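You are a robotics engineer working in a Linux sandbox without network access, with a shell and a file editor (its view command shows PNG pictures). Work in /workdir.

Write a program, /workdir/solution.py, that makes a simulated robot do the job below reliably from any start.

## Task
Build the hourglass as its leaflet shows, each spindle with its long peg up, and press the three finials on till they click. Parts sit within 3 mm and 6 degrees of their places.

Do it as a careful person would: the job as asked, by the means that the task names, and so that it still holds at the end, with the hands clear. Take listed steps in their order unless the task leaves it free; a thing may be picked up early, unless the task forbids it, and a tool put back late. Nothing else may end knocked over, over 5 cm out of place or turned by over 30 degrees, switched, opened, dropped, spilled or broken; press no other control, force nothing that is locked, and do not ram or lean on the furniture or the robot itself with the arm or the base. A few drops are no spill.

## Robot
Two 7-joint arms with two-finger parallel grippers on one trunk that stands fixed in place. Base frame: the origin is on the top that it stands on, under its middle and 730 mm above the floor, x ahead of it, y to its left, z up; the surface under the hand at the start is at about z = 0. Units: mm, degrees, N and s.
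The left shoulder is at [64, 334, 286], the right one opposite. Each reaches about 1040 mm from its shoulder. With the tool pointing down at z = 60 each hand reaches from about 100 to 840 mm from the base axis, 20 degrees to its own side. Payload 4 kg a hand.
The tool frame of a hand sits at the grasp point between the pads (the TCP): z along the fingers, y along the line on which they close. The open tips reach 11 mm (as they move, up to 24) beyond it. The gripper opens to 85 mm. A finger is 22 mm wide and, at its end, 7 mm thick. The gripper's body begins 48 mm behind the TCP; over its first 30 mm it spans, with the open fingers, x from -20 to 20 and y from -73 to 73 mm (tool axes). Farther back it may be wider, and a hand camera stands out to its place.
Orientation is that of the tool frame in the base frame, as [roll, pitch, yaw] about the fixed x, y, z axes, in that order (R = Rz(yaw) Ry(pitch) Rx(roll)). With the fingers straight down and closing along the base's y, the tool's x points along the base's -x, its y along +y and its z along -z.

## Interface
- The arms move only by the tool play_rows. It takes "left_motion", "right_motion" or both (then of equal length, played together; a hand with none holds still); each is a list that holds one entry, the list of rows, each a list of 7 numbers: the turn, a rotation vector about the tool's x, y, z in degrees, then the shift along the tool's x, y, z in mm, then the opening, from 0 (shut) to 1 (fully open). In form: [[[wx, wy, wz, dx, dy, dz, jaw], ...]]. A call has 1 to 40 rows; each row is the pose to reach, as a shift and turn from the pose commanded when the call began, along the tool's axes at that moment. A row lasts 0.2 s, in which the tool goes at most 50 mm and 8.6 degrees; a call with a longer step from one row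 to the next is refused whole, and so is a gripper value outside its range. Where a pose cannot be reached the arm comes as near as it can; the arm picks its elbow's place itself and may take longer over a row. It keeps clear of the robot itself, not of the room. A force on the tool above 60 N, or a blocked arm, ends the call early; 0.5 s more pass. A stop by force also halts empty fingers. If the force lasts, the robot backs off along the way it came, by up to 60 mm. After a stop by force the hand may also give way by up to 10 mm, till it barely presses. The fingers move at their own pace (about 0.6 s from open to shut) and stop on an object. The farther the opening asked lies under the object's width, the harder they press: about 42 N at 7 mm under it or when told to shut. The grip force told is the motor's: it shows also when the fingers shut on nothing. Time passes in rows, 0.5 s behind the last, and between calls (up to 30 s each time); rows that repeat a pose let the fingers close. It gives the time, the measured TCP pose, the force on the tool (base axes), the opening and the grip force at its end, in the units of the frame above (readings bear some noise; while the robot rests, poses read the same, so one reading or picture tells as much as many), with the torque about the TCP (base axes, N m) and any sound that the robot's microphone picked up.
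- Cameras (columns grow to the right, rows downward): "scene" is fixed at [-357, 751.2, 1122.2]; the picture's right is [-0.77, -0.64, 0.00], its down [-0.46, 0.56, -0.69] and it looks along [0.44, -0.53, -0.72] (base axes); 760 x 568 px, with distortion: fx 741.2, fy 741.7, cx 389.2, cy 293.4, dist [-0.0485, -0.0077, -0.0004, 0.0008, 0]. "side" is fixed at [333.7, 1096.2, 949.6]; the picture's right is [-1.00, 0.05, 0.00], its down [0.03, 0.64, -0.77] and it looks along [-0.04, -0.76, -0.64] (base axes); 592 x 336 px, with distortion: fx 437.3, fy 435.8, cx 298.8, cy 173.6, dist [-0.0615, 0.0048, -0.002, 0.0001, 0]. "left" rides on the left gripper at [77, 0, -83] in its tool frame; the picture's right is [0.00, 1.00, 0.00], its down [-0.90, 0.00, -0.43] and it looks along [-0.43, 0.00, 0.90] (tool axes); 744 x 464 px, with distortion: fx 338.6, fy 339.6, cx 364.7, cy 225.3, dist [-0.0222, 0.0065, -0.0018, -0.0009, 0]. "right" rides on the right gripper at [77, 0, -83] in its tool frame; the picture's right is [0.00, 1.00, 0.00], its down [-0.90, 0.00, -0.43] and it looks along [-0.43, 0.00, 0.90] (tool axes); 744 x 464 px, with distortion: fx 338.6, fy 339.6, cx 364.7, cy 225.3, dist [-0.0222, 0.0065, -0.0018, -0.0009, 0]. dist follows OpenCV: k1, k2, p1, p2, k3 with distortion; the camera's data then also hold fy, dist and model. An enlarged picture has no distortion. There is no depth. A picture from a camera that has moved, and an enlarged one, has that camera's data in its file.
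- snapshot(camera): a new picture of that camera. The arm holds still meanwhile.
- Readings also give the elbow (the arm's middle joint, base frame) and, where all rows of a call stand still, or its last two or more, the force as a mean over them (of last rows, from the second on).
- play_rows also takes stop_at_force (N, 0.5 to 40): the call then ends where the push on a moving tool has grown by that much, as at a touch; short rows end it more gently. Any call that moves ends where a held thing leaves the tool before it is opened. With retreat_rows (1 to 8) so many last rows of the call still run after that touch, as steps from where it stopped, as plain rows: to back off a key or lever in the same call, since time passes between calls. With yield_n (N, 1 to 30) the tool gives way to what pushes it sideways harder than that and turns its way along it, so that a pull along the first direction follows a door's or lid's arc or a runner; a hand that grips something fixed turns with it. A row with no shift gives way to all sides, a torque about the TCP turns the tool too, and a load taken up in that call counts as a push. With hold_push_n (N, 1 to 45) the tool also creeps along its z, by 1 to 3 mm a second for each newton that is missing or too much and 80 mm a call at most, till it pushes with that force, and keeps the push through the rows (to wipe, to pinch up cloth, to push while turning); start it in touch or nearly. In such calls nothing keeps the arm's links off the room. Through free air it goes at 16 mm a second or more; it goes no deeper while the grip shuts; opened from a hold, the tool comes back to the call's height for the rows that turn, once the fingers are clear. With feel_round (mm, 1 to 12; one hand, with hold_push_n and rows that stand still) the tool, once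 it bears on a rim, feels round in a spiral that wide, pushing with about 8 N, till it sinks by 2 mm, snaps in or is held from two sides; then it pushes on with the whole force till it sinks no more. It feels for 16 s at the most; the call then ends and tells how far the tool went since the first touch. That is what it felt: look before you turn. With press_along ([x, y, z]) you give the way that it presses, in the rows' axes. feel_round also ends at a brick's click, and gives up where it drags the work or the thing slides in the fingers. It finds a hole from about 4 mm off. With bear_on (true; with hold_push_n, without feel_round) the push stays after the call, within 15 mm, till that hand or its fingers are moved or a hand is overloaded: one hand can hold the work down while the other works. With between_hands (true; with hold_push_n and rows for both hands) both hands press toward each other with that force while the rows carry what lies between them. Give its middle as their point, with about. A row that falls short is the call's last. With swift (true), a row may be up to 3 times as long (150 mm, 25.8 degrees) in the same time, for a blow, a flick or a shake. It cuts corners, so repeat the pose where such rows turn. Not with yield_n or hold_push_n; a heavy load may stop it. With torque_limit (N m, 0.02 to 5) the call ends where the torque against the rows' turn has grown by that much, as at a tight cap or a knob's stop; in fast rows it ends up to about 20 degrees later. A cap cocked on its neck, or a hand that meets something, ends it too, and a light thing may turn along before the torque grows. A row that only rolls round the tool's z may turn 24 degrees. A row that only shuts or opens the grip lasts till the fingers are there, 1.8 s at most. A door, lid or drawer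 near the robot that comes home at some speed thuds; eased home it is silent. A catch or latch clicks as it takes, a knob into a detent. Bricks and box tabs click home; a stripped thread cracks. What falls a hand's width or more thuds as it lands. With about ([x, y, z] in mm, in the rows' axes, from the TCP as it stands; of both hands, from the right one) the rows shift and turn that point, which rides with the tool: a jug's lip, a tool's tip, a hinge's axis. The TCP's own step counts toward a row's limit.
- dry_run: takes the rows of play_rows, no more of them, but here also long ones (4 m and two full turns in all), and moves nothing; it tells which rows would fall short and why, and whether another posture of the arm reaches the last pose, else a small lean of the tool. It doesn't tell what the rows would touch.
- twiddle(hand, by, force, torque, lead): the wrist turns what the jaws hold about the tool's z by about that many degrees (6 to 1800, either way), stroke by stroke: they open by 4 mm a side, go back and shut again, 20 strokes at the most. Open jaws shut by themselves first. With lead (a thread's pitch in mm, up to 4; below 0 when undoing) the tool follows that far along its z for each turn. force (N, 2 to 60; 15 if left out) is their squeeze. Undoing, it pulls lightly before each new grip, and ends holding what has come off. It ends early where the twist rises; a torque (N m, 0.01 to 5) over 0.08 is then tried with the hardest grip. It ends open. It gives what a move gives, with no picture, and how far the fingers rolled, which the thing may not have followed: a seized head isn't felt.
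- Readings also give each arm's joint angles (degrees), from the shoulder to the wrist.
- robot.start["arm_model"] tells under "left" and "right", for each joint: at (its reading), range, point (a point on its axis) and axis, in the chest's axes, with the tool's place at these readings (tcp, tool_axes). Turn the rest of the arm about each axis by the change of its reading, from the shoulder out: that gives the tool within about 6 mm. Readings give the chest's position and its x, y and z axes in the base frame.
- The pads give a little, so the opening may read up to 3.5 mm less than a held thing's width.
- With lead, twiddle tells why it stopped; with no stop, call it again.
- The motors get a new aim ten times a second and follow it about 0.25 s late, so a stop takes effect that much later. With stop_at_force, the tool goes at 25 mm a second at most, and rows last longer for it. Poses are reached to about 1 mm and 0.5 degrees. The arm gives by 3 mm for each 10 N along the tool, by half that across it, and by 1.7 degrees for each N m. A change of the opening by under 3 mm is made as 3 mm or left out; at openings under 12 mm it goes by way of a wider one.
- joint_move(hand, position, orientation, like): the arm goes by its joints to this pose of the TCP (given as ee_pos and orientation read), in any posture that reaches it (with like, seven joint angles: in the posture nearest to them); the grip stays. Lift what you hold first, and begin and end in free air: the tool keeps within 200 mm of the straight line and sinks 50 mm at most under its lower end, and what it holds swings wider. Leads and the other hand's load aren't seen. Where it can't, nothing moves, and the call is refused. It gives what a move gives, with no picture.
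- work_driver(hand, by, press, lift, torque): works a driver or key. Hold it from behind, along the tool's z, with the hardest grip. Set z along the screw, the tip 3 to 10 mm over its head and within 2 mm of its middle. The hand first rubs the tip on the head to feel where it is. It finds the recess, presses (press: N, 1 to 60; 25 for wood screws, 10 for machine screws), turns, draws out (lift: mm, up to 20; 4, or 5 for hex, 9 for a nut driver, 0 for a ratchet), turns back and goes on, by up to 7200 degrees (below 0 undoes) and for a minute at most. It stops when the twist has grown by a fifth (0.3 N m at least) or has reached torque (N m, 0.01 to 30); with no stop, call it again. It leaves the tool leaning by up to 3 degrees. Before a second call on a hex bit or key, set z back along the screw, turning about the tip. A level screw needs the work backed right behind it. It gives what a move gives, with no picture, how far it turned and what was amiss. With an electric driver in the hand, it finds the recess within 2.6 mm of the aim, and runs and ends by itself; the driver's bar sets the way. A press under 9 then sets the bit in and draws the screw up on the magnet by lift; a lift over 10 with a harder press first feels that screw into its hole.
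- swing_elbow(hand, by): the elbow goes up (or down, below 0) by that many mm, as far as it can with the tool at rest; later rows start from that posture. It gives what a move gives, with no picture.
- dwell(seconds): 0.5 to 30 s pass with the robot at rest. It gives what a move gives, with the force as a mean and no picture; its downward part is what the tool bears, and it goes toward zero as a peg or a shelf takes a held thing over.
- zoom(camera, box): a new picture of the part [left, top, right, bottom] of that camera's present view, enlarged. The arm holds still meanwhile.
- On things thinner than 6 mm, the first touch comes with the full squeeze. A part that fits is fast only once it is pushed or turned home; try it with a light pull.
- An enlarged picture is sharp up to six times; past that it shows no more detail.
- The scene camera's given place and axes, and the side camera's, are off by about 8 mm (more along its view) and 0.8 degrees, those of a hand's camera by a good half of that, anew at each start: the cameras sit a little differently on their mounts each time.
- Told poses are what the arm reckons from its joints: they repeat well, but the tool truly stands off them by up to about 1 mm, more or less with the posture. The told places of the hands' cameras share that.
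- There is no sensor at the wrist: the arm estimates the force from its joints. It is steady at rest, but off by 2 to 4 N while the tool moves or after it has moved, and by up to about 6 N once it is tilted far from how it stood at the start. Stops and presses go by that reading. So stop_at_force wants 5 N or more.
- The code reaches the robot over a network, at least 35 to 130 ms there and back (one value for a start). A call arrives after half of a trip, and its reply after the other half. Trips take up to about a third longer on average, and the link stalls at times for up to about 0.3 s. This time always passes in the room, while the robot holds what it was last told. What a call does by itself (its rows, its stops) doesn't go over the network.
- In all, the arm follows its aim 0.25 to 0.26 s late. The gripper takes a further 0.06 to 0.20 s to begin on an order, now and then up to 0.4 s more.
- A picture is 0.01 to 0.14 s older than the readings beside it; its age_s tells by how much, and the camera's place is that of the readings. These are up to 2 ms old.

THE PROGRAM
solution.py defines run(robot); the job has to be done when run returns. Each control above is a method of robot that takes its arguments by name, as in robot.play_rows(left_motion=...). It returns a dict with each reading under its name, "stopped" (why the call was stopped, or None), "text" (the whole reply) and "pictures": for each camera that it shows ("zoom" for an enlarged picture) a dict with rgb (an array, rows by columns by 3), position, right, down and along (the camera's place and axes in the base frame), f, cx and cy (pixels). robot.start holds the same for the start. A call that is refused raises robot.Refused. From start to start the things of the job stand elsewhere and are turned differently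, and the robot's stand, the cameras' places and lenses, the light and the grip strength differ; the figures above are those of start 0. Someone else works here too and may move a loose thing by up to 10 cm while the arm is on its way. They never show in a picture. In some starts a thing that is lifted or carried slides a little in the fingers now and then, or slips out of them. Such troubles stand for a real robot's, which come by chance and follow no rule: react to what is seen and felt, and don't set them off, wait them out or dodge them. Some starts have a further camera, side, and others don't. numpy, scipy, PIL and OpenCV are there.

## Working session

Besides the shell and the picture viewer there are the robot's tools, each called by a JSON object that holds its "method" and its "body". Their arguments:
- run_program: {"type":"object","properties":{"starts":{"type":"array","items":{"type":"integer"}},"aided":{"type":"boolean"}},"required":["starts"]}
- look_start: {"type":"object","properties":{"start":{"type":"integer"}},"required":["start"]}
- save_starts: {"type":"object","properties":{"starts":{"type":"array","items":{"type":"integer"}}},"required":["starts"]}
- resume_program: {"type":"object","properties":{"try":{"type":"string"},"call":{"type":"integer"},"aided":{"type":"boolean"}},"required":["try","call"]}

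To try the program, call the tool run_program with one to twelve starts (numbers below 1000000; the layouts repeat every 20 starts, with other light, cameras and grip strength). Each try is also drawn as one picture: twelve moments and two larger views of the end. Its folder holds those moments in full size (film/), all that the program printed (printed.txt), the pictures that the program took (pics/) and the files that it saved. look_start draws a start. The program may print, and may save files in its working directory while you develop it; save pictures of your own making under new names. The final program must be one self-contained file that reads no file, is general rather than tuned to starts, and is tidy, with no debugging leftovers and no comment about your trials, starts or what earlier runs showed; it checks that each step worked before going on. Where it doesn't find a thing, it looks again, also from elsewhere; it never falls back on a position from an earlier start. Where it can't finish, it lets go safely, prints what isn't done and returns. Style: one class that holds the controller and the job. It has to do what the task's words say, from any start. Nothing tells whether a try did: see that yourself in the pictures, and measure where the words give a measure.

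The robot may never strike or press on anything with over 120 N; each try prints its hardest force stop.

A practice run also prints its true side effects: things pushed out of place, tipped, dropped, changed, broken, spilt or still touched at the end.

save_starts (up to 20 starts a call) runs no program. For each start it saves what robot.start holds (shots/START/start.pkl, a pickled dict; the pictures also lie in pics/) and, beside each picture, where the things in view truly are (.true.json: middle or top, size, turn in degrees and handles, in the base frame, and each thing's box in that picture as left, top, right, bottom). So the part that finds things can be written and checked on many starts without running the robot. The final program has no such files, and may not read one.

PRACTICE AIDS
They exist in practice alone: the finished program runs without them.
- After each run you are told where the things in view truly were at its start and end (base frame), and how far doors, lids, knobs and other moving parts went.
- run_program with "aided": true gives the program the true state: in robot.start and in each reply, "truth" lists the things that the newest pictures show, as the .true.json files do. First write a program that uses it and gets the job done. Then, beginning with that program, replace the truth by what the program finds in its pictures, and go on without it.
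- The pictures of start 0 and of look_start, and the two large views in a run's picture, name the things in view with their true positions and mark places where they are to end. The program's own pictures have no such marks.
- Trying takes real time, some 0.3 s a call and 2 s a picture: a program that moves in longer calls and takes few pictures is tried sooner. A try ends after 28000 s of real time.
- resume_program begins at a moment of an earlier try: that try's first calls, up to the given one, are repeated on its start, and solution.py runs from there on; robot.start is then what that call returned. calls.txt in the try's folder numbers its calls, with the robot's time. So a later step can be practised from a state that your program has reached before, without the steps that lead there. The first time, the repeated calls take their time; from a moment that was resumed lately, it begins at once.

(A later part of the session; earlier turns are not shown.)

```bash
cd /workdir; mkdir -p dev; cat > dev/summ.py <<'E'
import pickle,json,glob
import numpy as np
for i in range(20):
    s=pickle.load(open(f'shots/{i}/start.pkl','rb'))
    print('==',i,list(s['pictures']),s['left_ee_pos'],s['right_ee_pos'],s['left_orientation'],s['right_orientation'],s['chest position'],s['pictures']['scene']['position'],s['pictures']['scene']['rgb'].shape,s['pictures']['left']['rgb'].shape, s['pictures']['left']['f'])
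    seen={}
    for f in glob.glob(f'shots/{i}/pics/*.true.json'):
        for t in json.load(open(f))['things']:
            seen[(t['name'],tuple(t['centre']))]=t
    for k in sorted(seen):
        t=seen[k]; print('   ',t['name'],t['centre'],t['size'],t['yaw'],t['tilt'], [x for x in t if x not in('name','centre','size','yaw','tilt','box','foot_top_z')])
E
python3 dev/summ.py; python3 -c "
import cv2,scipy,numpy,PIL;print(cv2.__version__,scipy.__version__,numpy.__version__,PIL.__version__)
import matplotlib"
```

```text
== 0 ['scene', 'right', 'left', 'side'] [492.4, 338.8, 276.5] [451.4, -85.9, 309.9] [180.0, 0.0, -180.0] [-180.0, 0.0, -180.0] [0.1, -0.1, 285.9] [-357.   751.2 1122.2] (568, 760, 3) (464, 744, 3) 338.6
    acorn finial [208.0, 9.0, 13.0] [21.0, 21.0, 25.0] -36.0 0 []
    acorn finial [281.0, 355.0, 13.0] [21.0, 21.0, 25.0] 73.0 0 []
    acorn finial [305.0, 464.0, 13.0] [21.0, 21.0, 25.0] -13.0 0 []
    cork seat [288.0, -281.0, 7.0] [37.0, 37.0, 14.0] 142.0 0 []
    hourglass foot [153.0, -100.0, 11.0] [122.0, 122.0, 22.0] -11.0 0 []
    hourglass leaflet [558.0, -257.0, 133.0] [420.0, 193.0, 265.0] -89.0 0 []
    knobbed hourglass top [343.0, -102.0, 16.0] [122.0, 122.0, 32.0] -147.0 0 []
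    sand glass [206.0, -271.0, 72.0] [53.0, 53.0, 144.0] -70.0 0 []
    spindle cradle [423.0, 229.0, 9.0] [134.0, 136.0, 17.0] -122.0 0 []
    turned spindle [403.0, 183.0, 21.0] [18.0, 18.0, 177.0] -122.0 90 []
    turned spindle [429.0, 225.0, 21.0] [18.0, 18.0, 177.0] -122.0 90 []
    turned spindle [456.0, 268.0, 21.0] [18.0, 18.0, 177.0] -122.0 90 []
== 1 ['scene', 'right', 'left', 'side'] [472.2, 269.2, 248.0] [490.3, -233.0, 281.1] [-180.0, 0.0, 180.0] [-180.0, 0.0, -180.0] [-0.1, 0.0, 285.9] [-256.7  602.7 1176. ] (568, 760, 3) (464, 744, 3) 338.6
    acorn finial [199.0, 375.0, 13.0] [21.0, 21.0, 25.0] -94.0 0 []
    acorn finial [446.0, 362.0, 13.0] [21.0, 21.0, 25.0] -51.0 0 []
    acorn finial [481.0, -53.0, 13.0] [21.0, 21.0, 25.0] -60.0 0 []
    cork seat [422.0, -34.0, 7.0] [37.0, 37.0, 14.0] -101.0 0 []
    hourglass foot [306.0, -104.0, 11.0] [122.0, 122.0, 22.0] -72.0 0 []
    hourglass leaflet [623.0, -284.0, 133.0] [420.0, 193.0, 265.0] -90.0 0 []
    knobbed hourglass top [364.0, -341.0, 16.0] [122.0, 122.0, 32.0] 75.0 0 []
    sand glass [204.0, -306.0, 72.0] [53.0, 53.0, 144.0] 153.0 0 []
    spindle cradle [493.0, 122.0, 9.0] [134.0, 136.0, 17.0] -113.0 0 []
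    turned spindle [480.0, 74.0, 21.0] [18.0, 18.0, 177.0] -113.0 90 []
    turned spindle [500.0, 120.0, 21.0] [18.0, 18.0, 177.0] -113.0 90 []
    turned spindle [519.0, 166.0, 21.0] [18.0, 18.0, 177.0] -113.0 90 []
== 2 ['scene', 'right', 'left', 'side'] [486.2, 573.7, 246.0] [376.7, 6.2, 307.7] [-180.0, 0.0, 179.9] [180.0, -0.1, 179.9] [-0.2, -0.0, 285.8] [362.4 948.2 706.7] (568, 760, 3) (464, 744, 3) 338.6
    acorn finial [168.0, -12.0, 13.0] [21.0, 21.0, 25.0] 103.0 0 []
    acorn finial [207.0, 174.0, 13.0] [21.0, 21.0, 25.0] 89.0 0 []
    acorn finial [288.0, 193.0, 13.0] [21.0, 21.0, 25.0] -153.0 0 []
    chuck leaflet [634.0, 790.0, 133.0] [420.0, 193.0, 265.0] -90.0 0 []
    cork seat [291.0, 25.0, 7.0] [37.0, 37.0, 14.0] -13.0 0 []
    hourglass foot [465.0, 116.0, 11.0] [122.0, 122.0, 22.0] 78.0 0 []
    hourglass leaflet [634.0, -210.0, 133.0] [420.0, 193.0, 265.0] -90.0 0 []
    knobbed hourglass top [431.0, -211.0, 16.0] [122.0, 122.0, 32.0] 104.0 0 []
    sand glass [262.0, -147.0, 72.0] [53.0, 53.0, 144.0] 74.0 0 []
    spindle cradle [341.0, 346.0, 9.0] [134.0, 136.0, 17.0] -116.0 0 []
    turned bowl [435.0, 720.0, 28.0] [123.0, 123.0, 56.0] -90.0 0 []
    turned spindle [326.0, 297.0, 21.0] [18.0, 18.0, 177.0] -116.0 90 []
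    turned spindle [348.0, 342.0, 21.0] [18.0, 18.0, 177.0] -116.0 90 []
    turned spindle [369.0, 387.0, 21.0] [18.0, 18.0, 177.0] -116.0 90 []
== 3 ['scene', 'right', 'left', 'side'] [549.6, 491.6, 257.7] [375.8, -13.9, 266.2] [-180.0, 0.0, 180.0] [-180.0, 0.0, 180.0] [0.0, -0.0, 285.8] [-807.2 1078.1 1087.5] (568, 760, 3) (464, 744, 3) 338.6
    acorn finial [36.0, 217.0, 13.0] [21.0, 21.0, 25.0] -124.0 0 []
    acorn finial [251.0, 123.0, 13.0] [21.0, 21.0, 25.0] 38.0 0 []
    acorn finial [437.0, 7.0, 13.0] [21.0, 21.0, 25.0] 75.0 0 []
    chuck leaflet [534.0, 740.0, 133.0] [420.0, 193.0, 265.0] -90.0 0 []
    cork seat [197.0, -178.0, 7.0] [37.0, 37.0, 14.0] 154.0 0 []
    hourglass foot [205.0, -24.0, 11.0] [122.0, 122.0, 22.0] 137.0 0 []
    hourglass leaflet [521.0, -269.0, 133.0] [420.0, 193.0, 265.0] -90.0 0 []
    knobbed hourglass top [207.0, -350.0, 16.0] [122.0, 122.0, 32.0] -99.0 0 []
    sand glass [279.0, -215.0, 72.0] [53.0, 53.0, 144.0] 57.0 0 []
    spindle cradle [370.0, 268.0, 9.0] [134.0, 136.0, 17.0] -93.0 0 []
    turned bowl [335.0, 670.0, 28.0] [123.0, 123.0, 56.0] -90.0 0 []
    turned spindle [375.0, 217.0, 21.0] [18.0, 18.0, 177.0] -93.0 90 []
    turned spindle [377.0, 267.0, 21.0] [18.0, 18.0, 177.0] -93.0 90 []
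    turned spindle [380.0, 317.0, 21.0] [18.0, 18.0, 177.0] -93.0 90 []
== 4 ['scene', 'right', 'left', 'side'] [469.4, 274.6, 245.0] [435.6, -146.5, 304.8] [-180.0, 0.1, 180.0] [-180.0, -0.1, 180.0] [0.1, 0.1, 285.7] [ 138.3 -729.1  799.3] (568, 760, 3) (464, 744, 3) 338.6
    acorn finial [280.0, 14.0, 13.0] [21.0, 21.0, 25.0] -150.0 0 []
    acorn finial [436.0, 364.0, 13.0] [21.0, 21.0, 25.0] 111.0 0 []
    cork seat [253.0, -188.0, 7.0] [37.0, 37.0, 14.0] 84.0 0 []
    hourglass foot [488.0, 38.0, 11.0] [122.0, 122.0, 22.0] 2.0 0 []
    hourglass leaflet [634.0, -310.0, 133.0] [420.0, 193.0, 265.0] -90.0 0 []
    knobbed hourglass top [434.0, -114.0, 16.0] [122.0, 122.0, 32.0] 175.0 0 []
    sand glass [307.0, -340.0, 72.0] [53.0, 53.0, 144.0] -38.0 0 []
    spindle cradle [398.0, 196.0, 9.0] [134.0, 136.0, 17.0] -95.0 0 []
    turned bowl [435.0, 620.0, 28.0] [123.0, 123.0, 56.0] -90.0 0 []
    turned spindle [401.0, 146.0, 21.0] [18.0, 18.0, 177.0] -95.0 90 []
    turned spindle [405.0, 195.0, 21.0] [18.0, 18.0, 177.0] -95.0 90 []
    turned spindle [410.0, 245.0, 21.0] [18.0, 18.0, 177.0] -95.0 90 []
== 5 ['scene', 'right', 'left', 'side'] [408.0, 516.4, 329.1] [376.5, -5.6, 332.8] [-180.0, 0.1, -180.0] [180.0, 0.0, -180.0] [0.2, -0.2, 285.8] [163.3 855.  729.3] (568, 760, 3) (464, 744, 3) 338.6
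    acorn finial [150.0, 390.0, 13.0] [21.0, 21.0, 25.0] 72.0 0 []
    acorn finial [303.0, 276.0, 13.0] [21.0, 21.0, 25.0] -47.0 0 []
    acorn finial [546.0, 261.0, 13.0] [21.0, 21.0, 25.0] 43.0 0 []
    cork seat [215.0, 245.0, 7.0] [37.0, 37.0, 14.0] 141.0 0 []
    hourglass foot [387.0, -165.0, 11.0] [122.0, 122.0, 22.0] 80.0 0 []
    hourglass leaflet [633.0, -5.0, 133.0] [420.0, 193.0, 265.0] -90.0 0 []
    knobbed hourglass top [213.0, 61.0, 16.0] [122.0, 122.0, 32.0] -45.0 0 []
    sand glass [398.0, 205.0, 72.0] [53.0, 53.0, 144.0] -160.0 0 []
    spindle cradle [290.0, 471.0, 9.0] [134.0, 136.0, 17.0] -70.0 0 []
    turned spindle [280.0, 520.0, 21.0] [18.0, 18.0, 177.0] -70.0 90 []
    turned spindle [297.0, 474.0, 21.0] [18.0, 18.0, 177.0] -70.0 90 []
    turned spindle [314.0, 427.0, 21.0] [18.0, 18.0, 177.0] -70.0 90 []
== 6 ['scene', 'right', 'left', 'side'] [406.6, 429.4, 291.0] [373.3, 46.4, 326.1] [180.0, 0.0, 179.9] [180.0, 0.0, 180.0] [0.0, 0.1, 286.0] [-90.5   3.3 798.2] (568, 760, 3) (464, 744, 3) 338.6
    acorn finial [123.0, 272.0, 13.0] [21.0, 21.0, 25.0] -169.0 0 []
    acorn finial [432.0, 117.0, 13.0] [21.0, 21.0, 25.0] 107.0 0 []
    acorn finial [539.0, 129.0, 13.0] [21.0, 21.0, 25.0] 157.0 0 []
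    cork seat [304.0, -381.0, 7.0] [37.0, 37.0, 14.0] 133.0 0 []
    hourglass foot [266.0, 196.0, 11.0] [122.0, 122.0, 22.0] 27.0 0 []
    hourglass leaflet [590.0, -221.0, 133.0] [420.0, 193.0, 265.0] -85.0 0 []
    knobbed hourglass top [205.0, -180.0, 16.0] [122.0, 122.0, 32.0] -94.0 0 []
    sand glass [350.0, -48.0, 72.0] [53.0, 53.0, 144.0] 164.0 0 []
    spindle cradle [318.0, 387.0, 9.0] [134.0, 136.0, 17.0] -81.0 0 []
    turned bowl [435.0, 770.0, 28.0] [123.0, 123.0, 56.0] -90.0 0 []
    turned spindle [318.0, 438.0, 21.0] [18.0, 18.0, 177.0] -81.0 90 []
    turned spindle [326.0, 388.0, 21.0] [18.0, 18.0, 177.0] -81.0 90 []
    turned spindle [334.0, 339.0, 21.0] [18.0, 18.0, 177.0] -81.0 90 []
== 7 ['scene', 'right', 'left', 'side'] [440.9, 128.9, 265.3] [524.0, -385.8, 251.2] [-179.9, 0.0, -179.9] [-179.9, 0.2, -179.8] [-0.1, 0.1, 285.7] [-68.5 330.2 938. ] (568, 760, 3) (464, 744, 3) 338.6
    acorn finial [131.0, -130.0, 13.0] [21.0, 21.0, 25.0] 91.0 0 []
    acorn finial [190.0, -122.0, 13.0] [21.0, 21.0, 25.0] 139.0 0 []
    acorn finial [268.0, 281.0, 13.0] [21.0, 21.0, 25.0] 174.0 0 []
    cork seat [521.0, -116.0, 7.0] [37.0, 37.0, 14.0] 120.0 0 []
    hourglass foot [308.0, -227.0, 11.0] [122.0, 122.0, 22.0] 179.0 0 []
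    hourglass leaflet [564.0, -466.0, 133.0] [420.0, 193.0, 265.0] -89.0 0 []
    knobbed hourglass top [401.0, -61.0, 16.0] [122.0, 122.0, 32.0] -102.0 0 []
    sand glass [186.0, -349.0, 72.0] [53.0, 53.0, 144.0] -43.0 0 []
    spindle cradle [489.0, 105.0, 9.0] [134.0, 136.0, 17.0] -82.0 0 []
    turned spindle [490.0, 156.0, 21.0] [18.0, 18.0, 177.0] -82.0 90 []
    turned spindle [497.0, 106.0, 21.0] [18.0, 18.0, 177.0] -82.0 90 []
    turned spindle [503.0, 57.0, 21.0] [18.0, 18.0, 177.0] -82.0 90 []
== 8 ['scene', 'right', 'left', 'side'] [539.3, 65.0, 298.1] [502.3, -440.8, 282.3] [-179.9, 0.0, 179.9] [-180.0, 0.0, 180.0] [0.1, -0.1, 285.7] [-703.4 -232.7  967.9] (568, 760, 3) (464, 744, 3) 338.6
    acorn finial [60.0, 89.0, 13.0] [21.0, 21.0, 25.0] -65.0 0 []
    acorn finial [116.0, -117.0, 13.0] [21.0, 21.0, 25.0] 88.0 0 []
    acorn finial [284.0, -13.0, 13.0] [21.0, 21.0, 25.0] -178.0 0 []
    cork seat [487.0, -458.0, 7.0] [37.0, 37.0, 14.0] 135.0 0 []
    hourglass foot [260.0, -236.0, 11.0] [122.0, 122.0, 22.0] 67.0 0 []
    hourglass leaflet [637.0, -81.0, 133.0] [420.0, 193.0, 265.0] -38.0 0 []
    knobbed hourglass top [333.0, -409.0, 16.0] [122.0, 122.0, 32.0] 127.0 0 []
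    sand glass [399.0, -136.0, 72.0] [53.0, 53.0, 144.0] 99.0 0 []
    spindle cradle [310.0, 172.0, 9.0] [134.0, 136.0, 17.0] -72.0 0 []
    turned spindle [303.0, 222.0, 21.0] [18.0, 18.0, 177.0] -72.0 90 []
    turned spindle [318.0, 174.0, 21.0] [18.0, 18.0, 177.0] -72.0 90 []
    turned spindle [333.0, 126.0, 21.0] [18.0, 18.0, 177.0] -72.0 90 []
== 9 ['scene', 'right', 'left', 'side'] [372.5, -52.6, 341.6] [430.5, -456.0, 258.3] [180.0, 0.0, -179.9] [180.0, 0.0, -179.9] [0.0, 0.1, 285.9] [-401.5 -946.5  696.4] (568, 760, 3) (464, 744, 3) 338.6
    acorn finial [10.0, -124.0, 13.0] [21.0, 21.0, 25.0] -152.0 0 []
    acorn finial [278.0, 22.0, 13.0] [21.0, 21.0, 25.0] 45.0 0 []
    acorn finial [412.0, -312.0, 13.0] [21.0, 21.0, 25.0] 5.0 0 []
    cork seat [147.0, -456.0, 7.0] [37.0, 37.0, 14.0] -61.0 0 []
    hourglass foot [241.0, -299.0, 11.0] [122.0, 122.0, 22.0] -95.0 0 []
    hourglass leaflet [411.0, -684.0, 133.0] [420.0, 193.0, 265.0] -104.0 0 []
    knobbed hourglass top [78.0, -594.0, 16.0] [122.0, 122.0, 32.0] 105.0 0 []
    sand glass [114.0, -805.0, 72.0] [53.0, 53.0, 144.0] 55.0 0 []
    spindle cradle [321.0, -122.0, 9.0] [134.0, 136.0, 17.0] -92.0 0 []
    turned spindle [326.0, -173.0, 21.0] [18.0, 18.0, 177.0] -92.0 90 []
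    turned spindle [328.0, -123.0, 21.0] [18.0, 18.0, 177.0] -92.0 90 []
    turned spindle [330.0, -73.0, 21.0] [18.0, 18.0, 177.0] -92.0 90 []
== 10 ['scene', 'right', 'left', 'side'] [541.7, 44.0, 348.9] [447.6, -308.8, 270.9] [180.0, 0.0, -180.0] [179.9, 0.1, 179.8] [0.1, 0.0, 285.8] [-1063.2   100.   1228.2] (568, 760, 3) (464, 744, 3) 338.6
    acorn finial [23.0, 231.0, 13.0] [21.0, 21.0, 25.0] 50.0 0 []
    acorn finial [127.0, -81.0, 13.0] [21.0, 21.0, 25.0] 75.0 0 []
    acorn finial [164.0, -27.0, 13.0] [21.0, 21.0, 25.0] 103.0 0 []
    cork seat [161.0, -172.0, 7.0] [37.0, 37.0, 14.0] -51.0 0 []
    hourglass foot [243.0, -263.0, 11.0] [122.0, 122.0, 22.0] -167.0 0 []
    hourglass leaflet [648.0, -69.0, 133.0] [420.0, 193.0, 265.0] -49.0 0 []
    knobbed hourglass top [451.0, -299.0, 16.0] [122.0, 122.0, 32.0] 32.0 0 []
    sand glass [282.0, -107.0, 72.0] [53.0, 53.0, 144.0] -175.0 0 []
    turned spindle [223.0, 201.0, 21.0] [18.0, 18.0, 177.0] -62.0 90 []
    turned spindle [246.0, 156.0, 21.0] [18.0, 18.0, 177.0] -62.0 90 []
    turned spindle [269.0, 112.0, 21.0] [18.0, 18.0, 177.0] -62.0 90 []
== 11 ['scene', 'right', 'left', 'side'] [390.9, 241.0, 319.6] [375.0, -27.3, 351.8] [-179.8, 0.0, -180.0] [180.0, 0.0, -180.0] [-0.1, 0.1, 285.8] [-88.   -9.8 801.1] (568, 760, 3) (464, 744, 3) 338.6
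    acorn finial [193.0, 187.0, 13.0] [21.0, 21.0, 25.0] -20.0 0 []
    acorn finial [313.0, 352.0, 13.0] [21.0, 21.0, 25.0] -94.0 0 []
    acorn finial [328.0, -39.0, 13.0] [21.0, 21.0, 25.0] 51.0 0 []
    cork seat [219.0, -76.0, 7.0] [37.0, 37.0, 14.0] 61.0 0 []
    hourglass foot [612.0, 44.0, 11.0] [122.0, 122.0, 22.0] 143.0 0 []
    knobbed hourglass top [377.0, -140.0, 16.0] [122.0, 122.0, 32.0] -8.0 0 []
    sand glass [300.0, -325.0, 72.0] [53.0, 53.0, 144.0] -11.0 0 []
    spindle cradle [440.0, 259.0, 9.0] [134.0, 136.0, 17.0] -88.0 0 []
    turned spindle [447.0, 309.0, 21.0] [18.0, 18.0, 177.0] -88.0 90 []
    turned spindle [448.0, 259.0, 21.0] [18.0, 18.0, 177.0] -88.0 90 []
    turned spindle [449.0, 209.0, 21.0] [18.0, 18.0, 177.0] -88.0 90 []
== 12 ['scene', 'right', 'left', 'side'] [450.9, -89.7, 252.0] [418.5, -615.3, 256.8] [-180.0, -0.1, 180.0] [-180.0, 0.0, 180.0] [-0.0, 0.2, 285.8] [-329.8 -111.8  821.9] (568, 760, 3) (464, 744, 3) 338.6
    acorn finial [70.0, 119.0, 13.0] [21.0, 21.0, 25.0] 66.0 0 []
    acorn finial [284.0, -161.0, 13.0] [21.0, 21.0, 25.0] -121.0 0 []
    acorn finial [395.0, 124.0, 13.0] [21.0, 21.0, 25.0] -82.0 0 []
    cork seat [383.0, -101.0, 7.0] [37.0, 37.0, 14.0] 18.0 0 []
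    hourglass foot [228.0, -325.0, 11.0] [122.0, 122.0, 22.0] 150.0 0 []
    hourglass leaflet [622.0, -61.0, 133.0] [420.0, 193.0, 265.0] -45.0 0 []
    knobbed hourglass top [481.0, -267.0, 16.0] [122.0, 122.0, 32.0] -88.0 0 []
    sand glass [438.0, -464.0, 72.0] [53.0, 53.0, 144.0] 100.0 0 []
    spindle cradle [226.0, -15.0, 9.0] [134.0, 136.0, 17.0] -55.0 0 []
    turned spindle [204.0, 30.0, 21.0] [18.0, 18.0, 177.0] -55.0 90 []
    turned spindle [232.0, -11.0, 21.0] [18.0, 18.0, 177.0] -55.0 90 []
    turned spindle [261.0, -52.0, 21.0] [18.0, 18.0, 177.0] -55.0 90 []
== 13 ['scene', 'right', 'left', 'side'] [439.6, 133.8, 289.7] [479.4, -256.3, 303.1] [180.0, 0.0, 180.0] [-180.0, 0.1, -180.0] [-0.0, 0.1, 285.8] [559.  943.6 776.7] (568, 760, 3) (464, 744, 3) 338.6
    acorn finial [201.0, -98.0, 13.0] [21.0, 21.0, 25.0] -30.0 0 []
    acorn finial [211.0, 58.0, 13.0] [21.0, 21.0, 25.0] -35.0 0 []
    acorn finial [248.0, 258.0, 13.0] [21.0, 21.0, 25.0] 129.0 0 []
    cork seat [172.0, -230.0, 7.0] [37.0, 37.0, 14.0] -96.0 0 []
    hourglass foot [354.0, -126.0, 11.0] [122.0, 122.0, 22.0] -70.0 0 []
    hourglass leaflet [605.0, -286.0, 133.0] [420.0, 193.0, 265.0] -94.0 0 []
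    knobbed hourglass top [389.0, -450.0, 16.0] [122.0, 122.0, 32.0] 15.0 0 []
    sand glass [200.0, -296.0, 72.0] [53.0, 53.0, 144.0] -100.0 0 []
    spindle cradle [485.0, 118.0, 9.0] [134.0, 136.0, 17.0] -79.0 0 []
    turned spindle [484.0, 168.0, 21.0] [18.0, 18.0, 177.0] -79.0 90 []
    turned spindle [493.0, 119.0, 21.0] [18.0, 18.0, 177.0] -79.0 90 []
    turned spindle [502.0, 70.0, 21.0] [18.0, 18.0, 177.0] -79.0 90 []
== 14 ['scene', 'right', 'left', 'side'] [539.7, -62.3, 284.1] [435.5, -546.7, 267.4] [179.9, 0.0, 180.0] [-180.0, 0.1, -179.9] [-0.0, -0.2, 285.8] [ -326.  -1084.7   722.4] (568, 760, 3) (464, 744, 3) 338.6
    acorn finial [235.0, -429.0, 13.0] [21.0, 21.0, 25.0] -163.0 0 []
    acorn finial [322.0, -333.0, 13.0] [21.0, 21.0, 25.0] 66.0 0 []
    acorn finial [369.0, -444.0, 13.0] [21.0, 21.0, 25.0] -112.0 0 []
    cork seat [240.0, -552.0, 7.0] [37.0, 37.0, 14.0] 156.0 0 []
    hourglass foot [395.0, -559.0, 11.0] [122.0, 122.0, 22.0] -69.0 0 []
    hourglass leaflet [628.0, -684.0, 133.0] [420.0, 193.0, 265.0] -89.0 0 []
    knobbed hourglass top [284.0, -841.0, 16.0] [122.0, 122.0, 32.0] -154.0 0 []
    sand glass [166.0, -688.0, 72.0] [53.0, 53.0, 144.0] -49.0 0 []
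    spindle cradle [290.0, -145.0, 9.0] [134.0, 136.0, 17.0] -121.0 0 []
    turned bowl [435.0, 270.0, 28.0] [123.0, 123.0, 56.0] -90.0 0 []
    turned spindle [271.0, -191.0, 21.0] [18.0, 18.0, 177.0] -121.0 90 []
    turned spindle [296.0, -148.0, 21.0] [18.0, 18.0, 177.0] -121.0 90 []
    turned spindle [322.0, -105.0, 21.0] [18.0, 18.0, 177.0] -121.0 90 []
== 15 ['scene', 'right', 'left', 'side'] [409.8, 208.8, 292.0] [497.7, -218.5, 305.4] [180.0, 0.0, 180.0] [180.0, 0.1, 180.0] [0.0, -0.2, 285.8] [-168.6  263.1  825.1] (568, 760, 3) (464, 744, 3) 338.6
    acorn finial [177.0, 195.0, 13.0] [21.0, 21.0, 25.0] -126.0 0 []
    acorn finial [197.0, -119.0, 13.0] [21.0, 21.0, 25.0] 29.0 0 []
    acorn finial [342.0, -51.0, 13.0] [21.0, 21.0, 25.0] -86.0 0 []
    cork seat [116.0, -144.0, 7.0] [37.0, 37.0, 14.0] 31.0 0 []
    hourglass foot [493.0, -1.0, 11.0] [122.0, 122.0, 22.0] 69.0 0 []
    hourglass leaflet [469.0, -347.0, 133.0] [420.0, 193.0, 265.0] -81.0 0 []
    knobbed hourglass top [196.0, -348.0, 16.0] [122.0, 122.0, 32.0] -164.0 0 []
    sand glass [243.0, -197.0, 72.0] [53.0, 53.0, 144.0] -143.0 0 []
    spindle cradle [308.0, 201.0, 9.0] [134.0, 136.0, 17.0] -92.0 0 []
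    turned spindle [314.0, 151.0, 21.0] [18.0, 18.0, 177.0] -92.0 90 []
    turned spindle [316.0, 201.0, 21.0] [18.0, 18.0, 177.0] -92.0 90 []
    turned spindle [318.0, 251.0, 21.0] [18.0, 18.0, 177.0] -92.0 90 []
== 16 ['scene', 'right', 'left', 'side'] [434.1, 151.6, 283.9] [483.7, -247.7, 328.5] [-180.0, 0.0, -180.0] [-180.0, 0.0, -180.0] [-0.2, -0.0, 285.6] [-202.2  312.2  905.8] (568, 760, 3) (464, 744, 3) 338.6
    acorn finial [140.0, -19.0, 13.0] [21.0, 21.0, 25.0] 164.0 0 []
    acorn finial [204.0, -212.0, 13.0] [21.0, 21.0, 25.0] -88.0 0 []
    acorn finial [253.0, 2.0, 13.0] [21.0, 21.0, 25.0] 128.0 0 []
    cork seat [97.0, -190.0, 7.0] [37.0, 37.0, 14.0] 28.0 0 []
    hourglass foot [340.0, -161.0, 11.0] [122.0, 122.0, 22.0] -159.0 0 []
    hourglass leaflet [534.0, -360.0, 133.0] [420.0, 193.0, 265.0] -90.0 0 []
    knobbed hourglass top [289.0, -446.0, 16.0] [122.0, 122.0, 32.0] 9.0 0 []
    sand glass [177.0, -287.0, 72.0] [53.0, 53.0, 144.0] -127.0 0 []
    spindle cradle [357.0, 186.0, 9.0] [134.0, 136.0, 17.0] -109.0 0 []
    turned spindle [348.0, 137.0, 21.0] [18.0, 18.0, 177.0] -109.0 90 []
    turned spindle [364.0, 184.0, 21.0] [18.0, 18.0, 177.0] -109.0 90 []
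    turned spindle [380.0, 231.0, 21.0] [18.0, 18.0, 177.0] -109.0 90 []
== 17 ['scene', 'right', 'left', 'side'] [478.2, 258.0, 247.3] [438.0, -139.4, 322.8] [179.9, 0.0, 179.9] [180.0, 0.0, -180.0] [0.0, 0.1, 285.6] [  50.6  -36.  1079.4] (568, 760, 3) (464, 744, 3) 338.6
    acorn finial [274.0, 32.0, 13.0] [21.0, 21.0, 25.0] -98.0 0 []
    acorn finial [300.0, 152.0, 13.0] [21.0, 21.0, 25.0] -136.0 0 []
    acorn finial [391.0, -26.0, 13.0] [21.0, 21.0, 25.0] 23.0 0 []
    cork seat [239.0, -317.0, 7.0] [37.0, 37.0, 14.0] 103.0 0 []
    hourglass foot [263.0, -122.0, 11.0] [122.0, 122.0, 22.0] 23.0 0 []
    hourglass leaflet [584.0, -260.0, 133.0] [420.0, 193.0, 265.0] -90.0 0 []
    knobbed hourglass top [379.0, -338.0, 16.0] [122.0, 122.0, 32.0] -120.0 0 []
    sand glass [401.0, -112.0, 72.0] [53.0, 53.0, 144.0] 53.0 0 []
    spindle cradle [487.0, 254.0, 9.0] [134.0, 136.0, 17.0] -79.0 0 []
    turned spindle [485.0, 305.0, 21.0] [18.0, 18.0, 177.0] -79.0 90 []
    turned spindle [494.0, 256.0, 21.0] [18.0, 18.0, 177.0] -79.0 90 []
    turned spindle [504.0, 207.0, 21.0] [18.0, 18.0, 177.0] -79.0 90 []
== 18 ['scene', 'right', 'left', 'side'] [470.5, 272.2, 281.3] [436.9, -143.3, 274.1] [-179.9, 0.0, -180.0] [180.0, 0.0, 179.9] [-0.1, 0.0, 285.7] [505.2 685.  647.2] (568, 760, 3) (464, 744, 3) 338.6
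    acorn finial [208.0, 66.0, 13.0] [21.0, 21.0, 25.0] 116.0 0 []
    acorn finial [341.0, 168.0, 13.0] [21.0, 21.0, 25.0] 175.0 0 []
    acorn finial [416.0, 279.0, 13.0] [21.0, 21.0, 25.0] -174.0 0 []
    cork seat [276.0, 70.0, 7.0] [37.0, 37.0, 14.0] 162.0 0 []
    hourglass foot [424.0, -44.0, 11.0] [122.0, 122.0, 22.0] -80.0 0 []
    hourglass leaflet [626.0, -268.0, 133.0] [420.0, 193.0, 265.0] -88.0 0 []
    knobbed hourglass top [291.0, -269.0, 16.0] [122.0, 122.0, 32.0] -65.0 0 []
    sand glass [160.0, -313.0, 72.0] [53.0, 53.0, 144.0] -79.0 0 []
    spindle cradle [475.0, 127.0, 9.0] [134.0, 136.0, 17.0] -80.0 0 []
    turned spindle [474.0, 177.0, 21.0] [18.0, 18.0, 177.0] -80.0 90 []
    turned spindle [483.0, 128.0, 21.0] [18.0, 18.0, 177.0] -80.0 90 []
    turned spindle [492.0, 79.0, 21.0] [18.0, 18.0, 177.0] -80.0 90 []
== 19 ['scene', 'right', 'left', 'side'] [361.5, 101.3, 349.9] [483.8, -247.6, 331.9] [-180.0, 0.0, 179.9] [180.0, 0.1, -180.0] [-0.0, -0.1, 285.8] [732.7 467.6 770.6] (568, 760, 3) (464, 744, 3) 338.6
    acorn finial [174.0, 114.0, 13.0] [21.0, 21.0, 25.0] -127.0 0 []
    acorn finial [228.0, -94.0, 13.0] [21.0, 21.0, 25.0] 69.0 0 []
    acorn finial [289.0, -87.0, 13.0] [21.0, 21.0, 25.0] -166.0 0 []
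    cork seat [216.0, -24.0, 7.0] [37.0, 37.0, 14.0] -177.0 0 []
    hourglass foot [417.0, -46.0, 11.0] [122.0, 122.0, 22.0] -116.0 0 []
    hourglass leaflet [619.0, -269.0, 133.0] [420.0, 193.0, 265.0] -91.0 0 []
    knobbed hourglass top [422.0, -260.0, 16.0] [122.0, 122.0, 32.0] -13.0 0 []
    sand glass [352.0, -406.0, 72.0] [53.0, 53.0, 144.0] -161.0 0 []
    spindle cradle [470.0, 205.0, 9.0] [134.0, 136.0, 17.0] -68.0 0 []
    turned spindle [458.0, 254.0, 21.0] [18.0, 18.0, 177.0] -68.0 90 []
    turned spindle [477.0, 207.0, 21.0] [18.0, 18.0, 177.0] -68.0 90 []
    turned spindle [495.0, 161.0, 21.0] [18.0, 18.0, 177.0] -68.0 90 []
4.12.0 1.16.1 2.3.5 12.3.0Traceback (most recent call last):
  File "<string>", line 3, in <module>
    import matplotlib
ModuleNotFoundError: No module named 'matplotlib'
```

```bash
cd /workdir; cat > dev/mont.py <<'E'
import sys,cv2,numpy as np
def mont(files,out,cols=2,w=None,labels=None):
    ims=[cv2.imread(f) if isinstance(f,str) else f for f in files]
    if w: ims=[cv2.resize(i,(w,int(i.shape[0]*w/i.shape[1])),interpolation=cv2.INTER_AREA if w<i.shape[1] else cv2.INTER_CUBIC) for i in ims]
    H=max(i.shape[0] for i in ims);W=max(i.shape[1] for i in ims)
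    rows=(len(ims)+cols-1)//cols
    o=np.zeros((rows*H,cols*W,3),np.uint8)
    for k,i in enumerate(ims):
        r,c=divmod(k,cols); o[r*H:r*H+i.shape[0],c*W:c*W+i.shape[1]]=i
        lab=labels[k] if labels else (files[k][-28:] if isinstance(files[k],str) else str(k))
        cv2.putText(o,lab,(c*W+4,r*H+14),0,0.45,(0,255,255),1,cv2.LINE_AA)
    cv2.imwrite(out,o)
if __name__=='__main__':
    mont(sys.argv[4:],sys.argv[1],int(sys.argv[2]),int(sys.argv[3]) or None)
E
mkdir -p v; python3 dev/mont.py v/a.png 3 660 shots/{1,2,3,4,5,6,7,8,9}/pics/000_scene.png; python3 dev/mont.py v/b.png 3 660 shots/{10,11,12,13,14,15,16,17,18}/pics/000_scene.png
```

```text
(no output)
```

View /workdir/v/a.png

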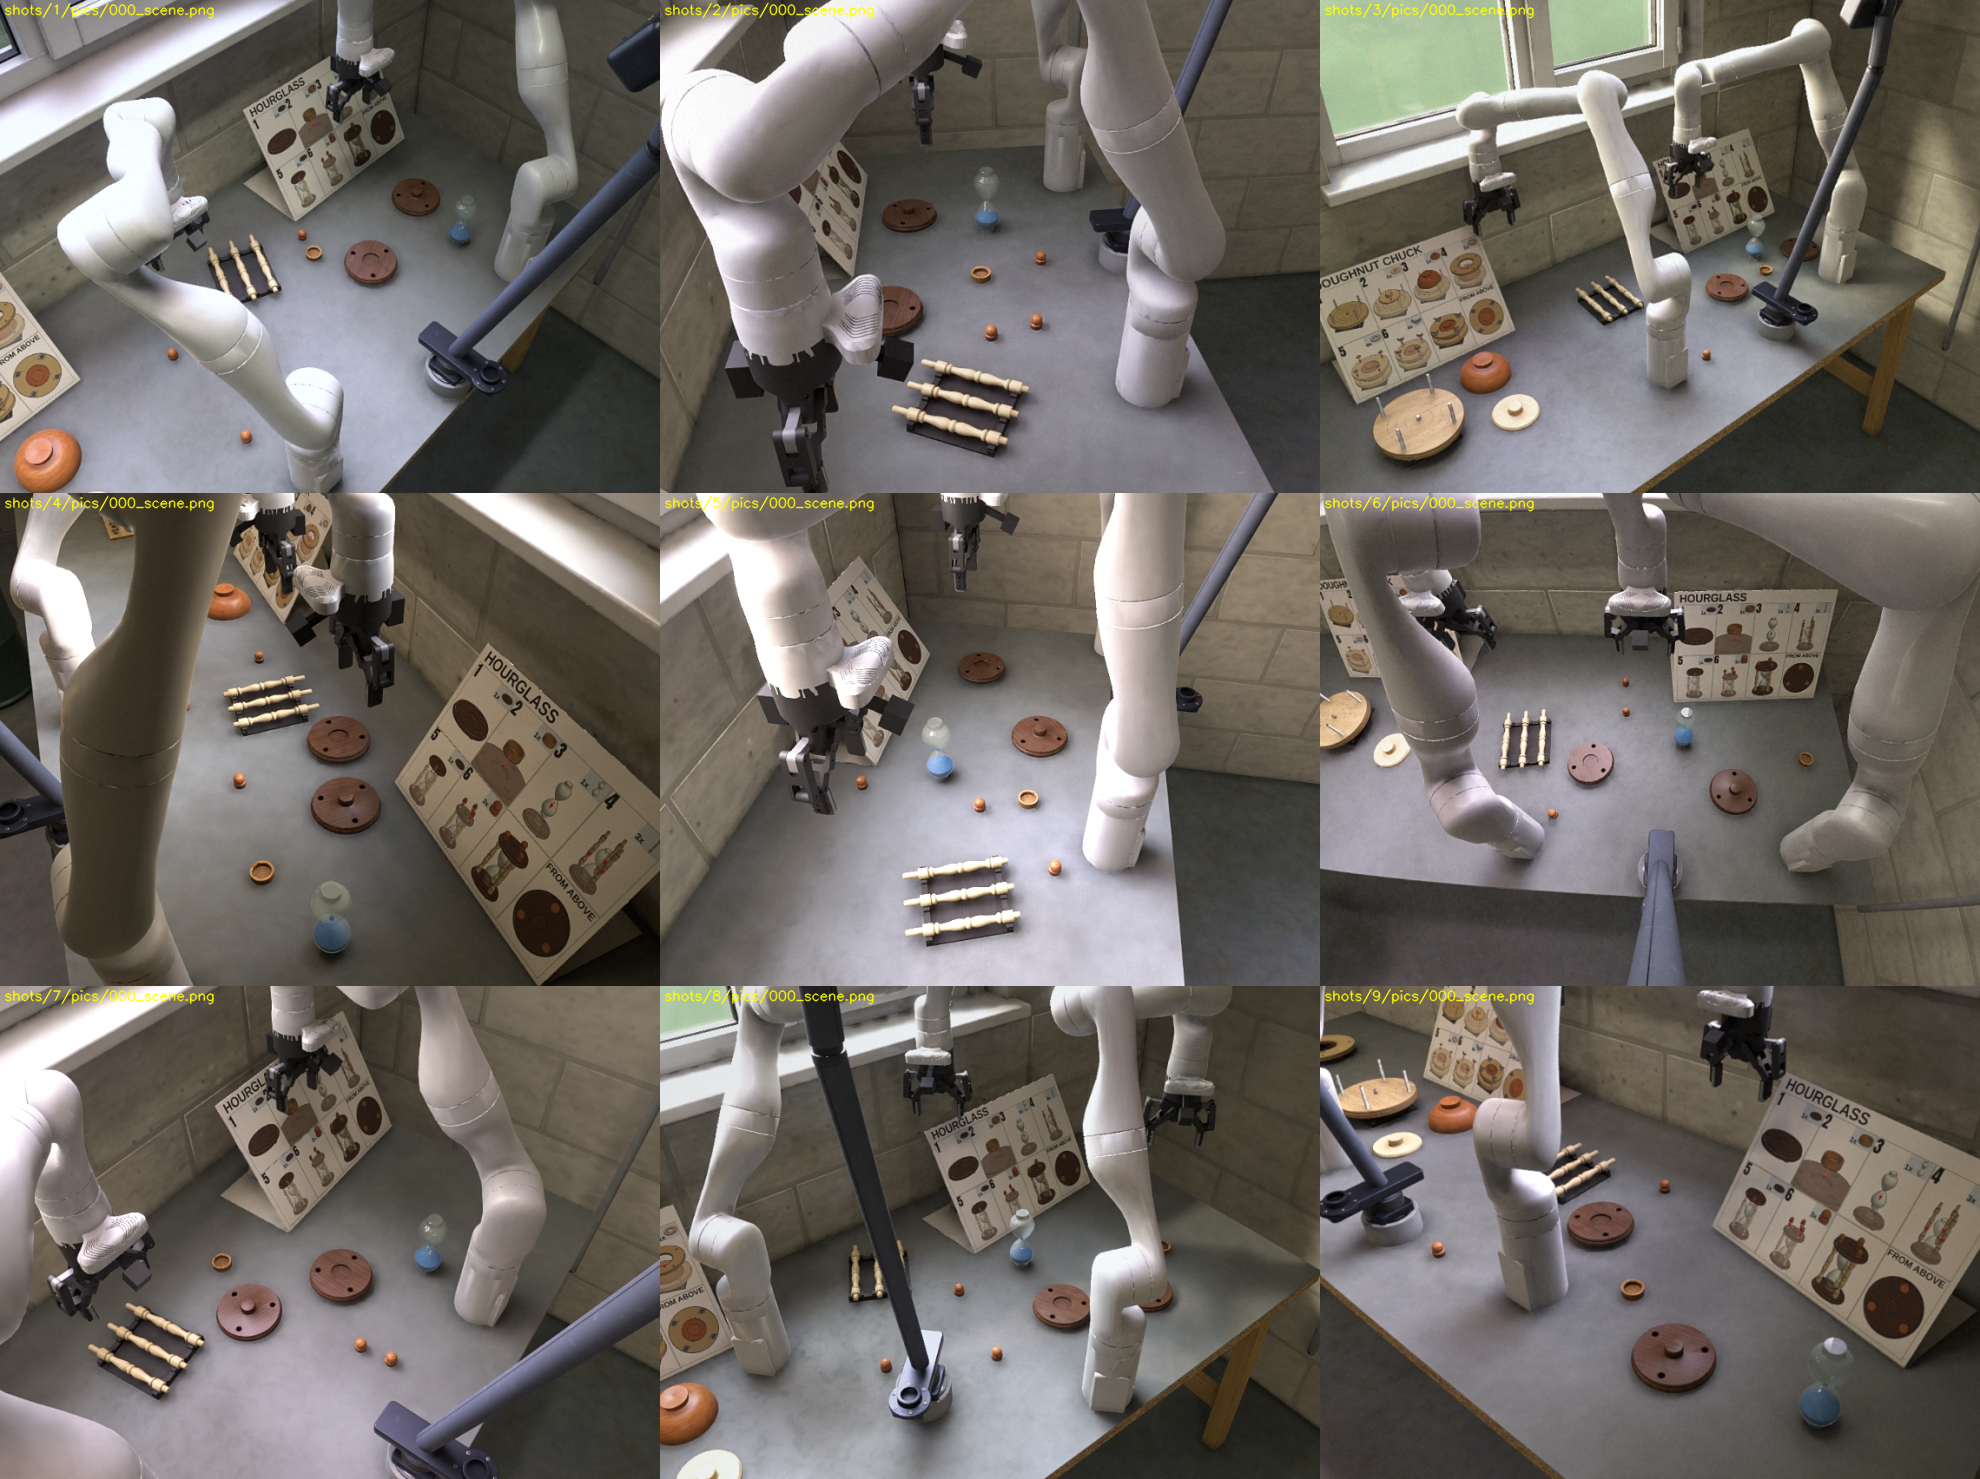

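View /workdir/v/b.png

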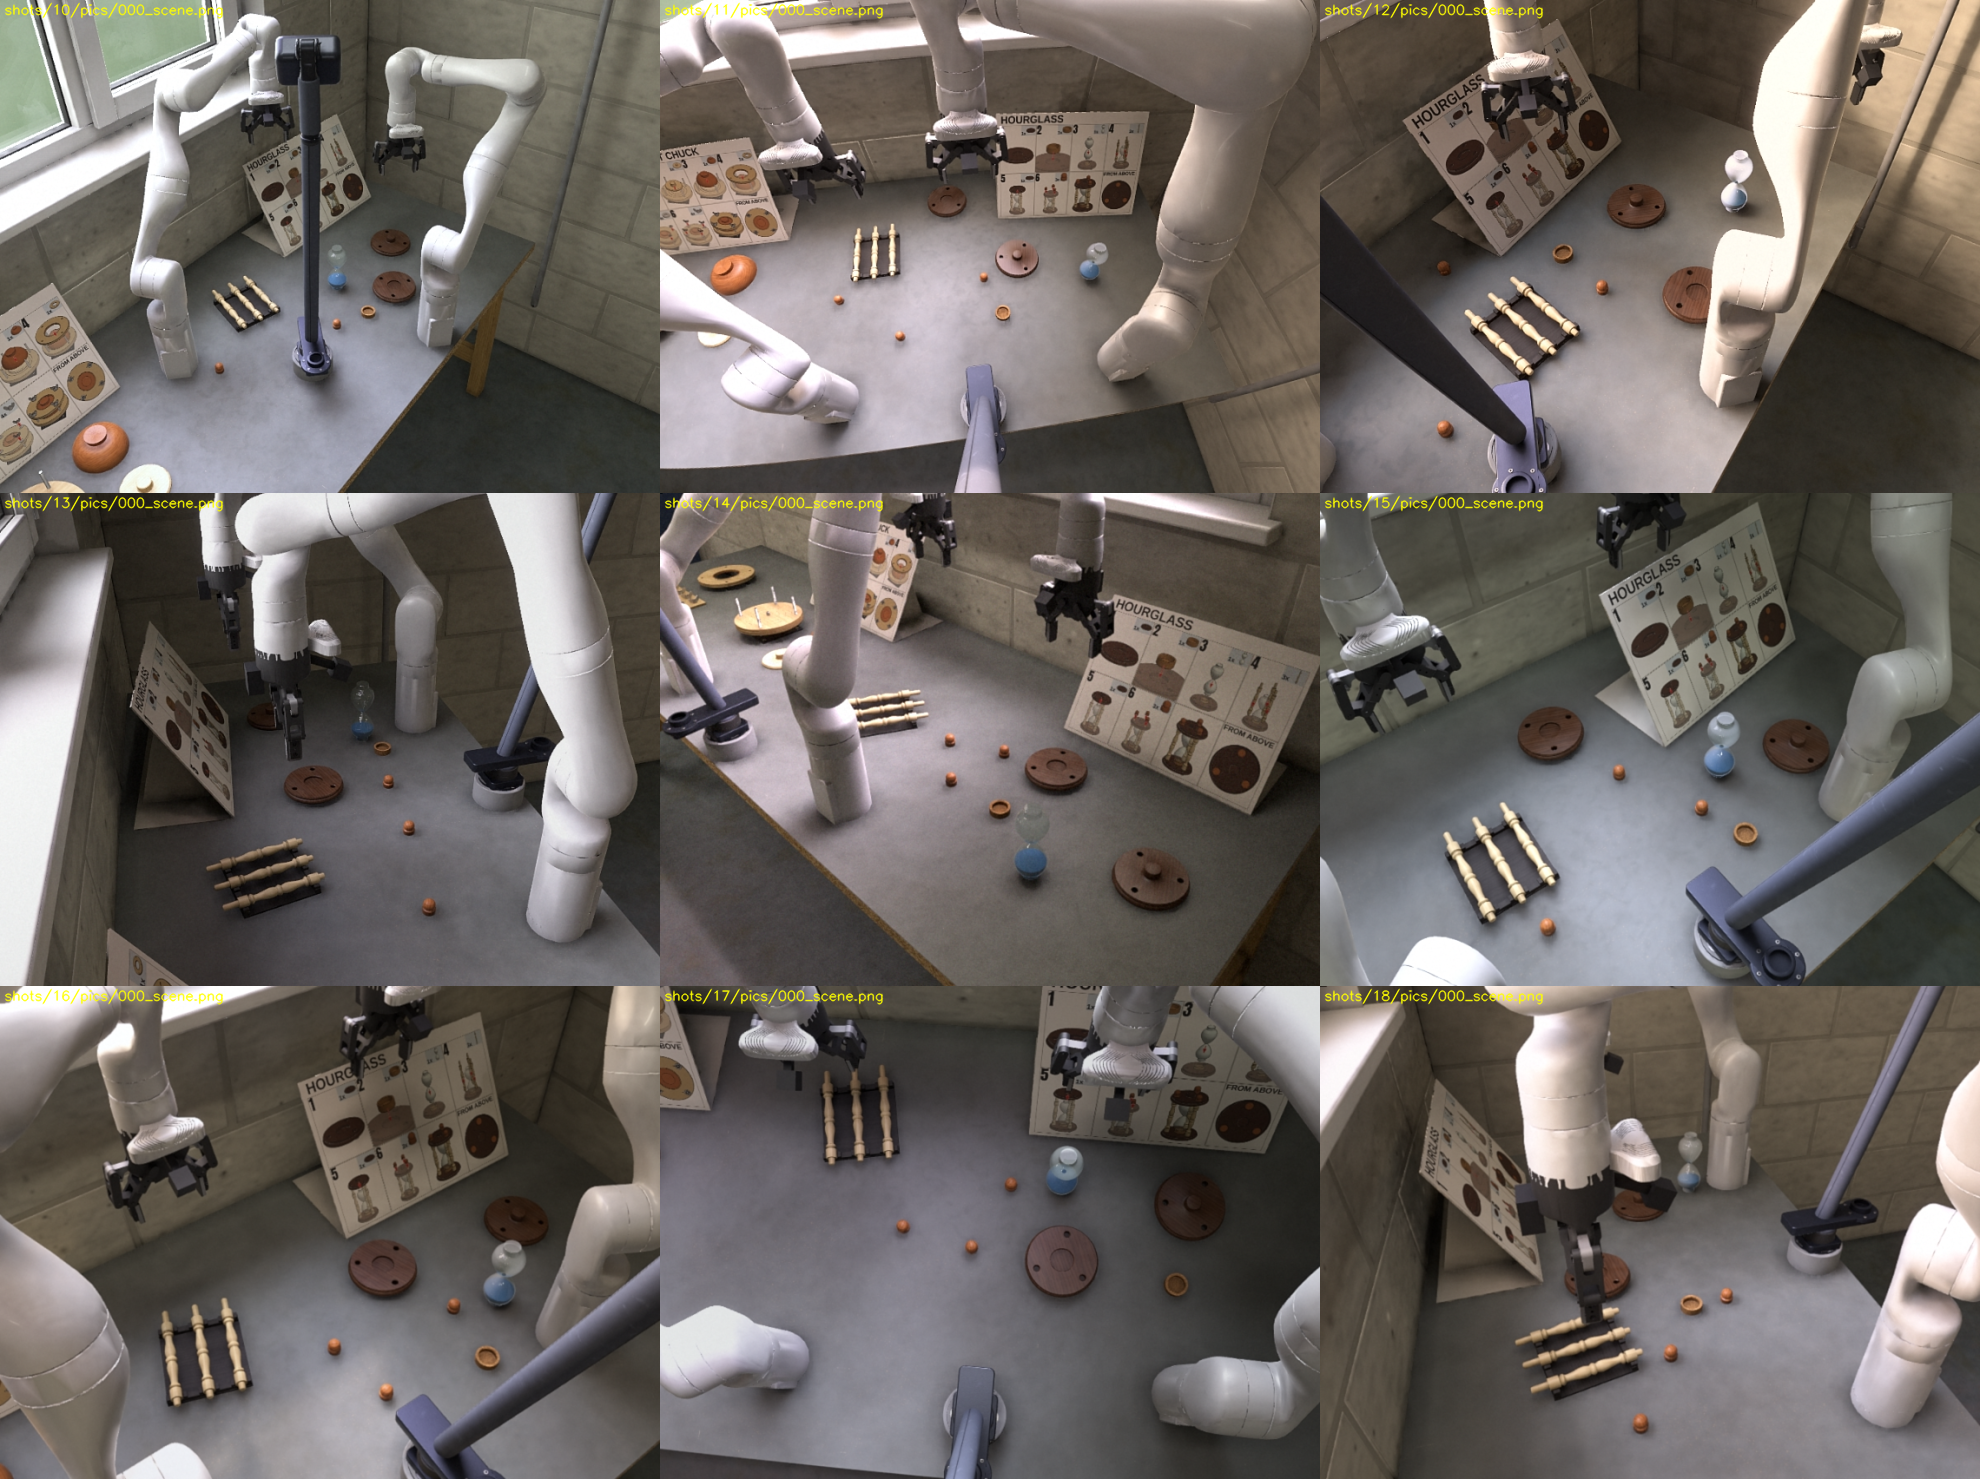

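```bash
cd /workdir; cat > solution.py <<'E'
import json
def run(robot):
    tr=robot.start['truth']
    print(type(tr)); print(json.dumps(tr)[:3000])
    print([m for m in dir(robot) if not m.startswith('_')])
    def z(b):
        r=robot.zoom(camera='scene',box=b)
        p=r['pictures']['zoom']
        print({k:(v if k!='rgb' else v.shape) for k,v in p.items()}, r['t'] if 't' in r else None)
        return r
    r=z([450,130,760,440]); print(r['text']); print(list(r))
    z([480,130,640,290]); z([600,160,760,330]); z([450,210,610,370]); z([570,280,730,440])
    z([280,235,370,310]); z([355,380,465,480]); z([540,395,640,520]); z([335,325,385,370]); z([370,210,420,250])
E
```

```text
(no output)
```

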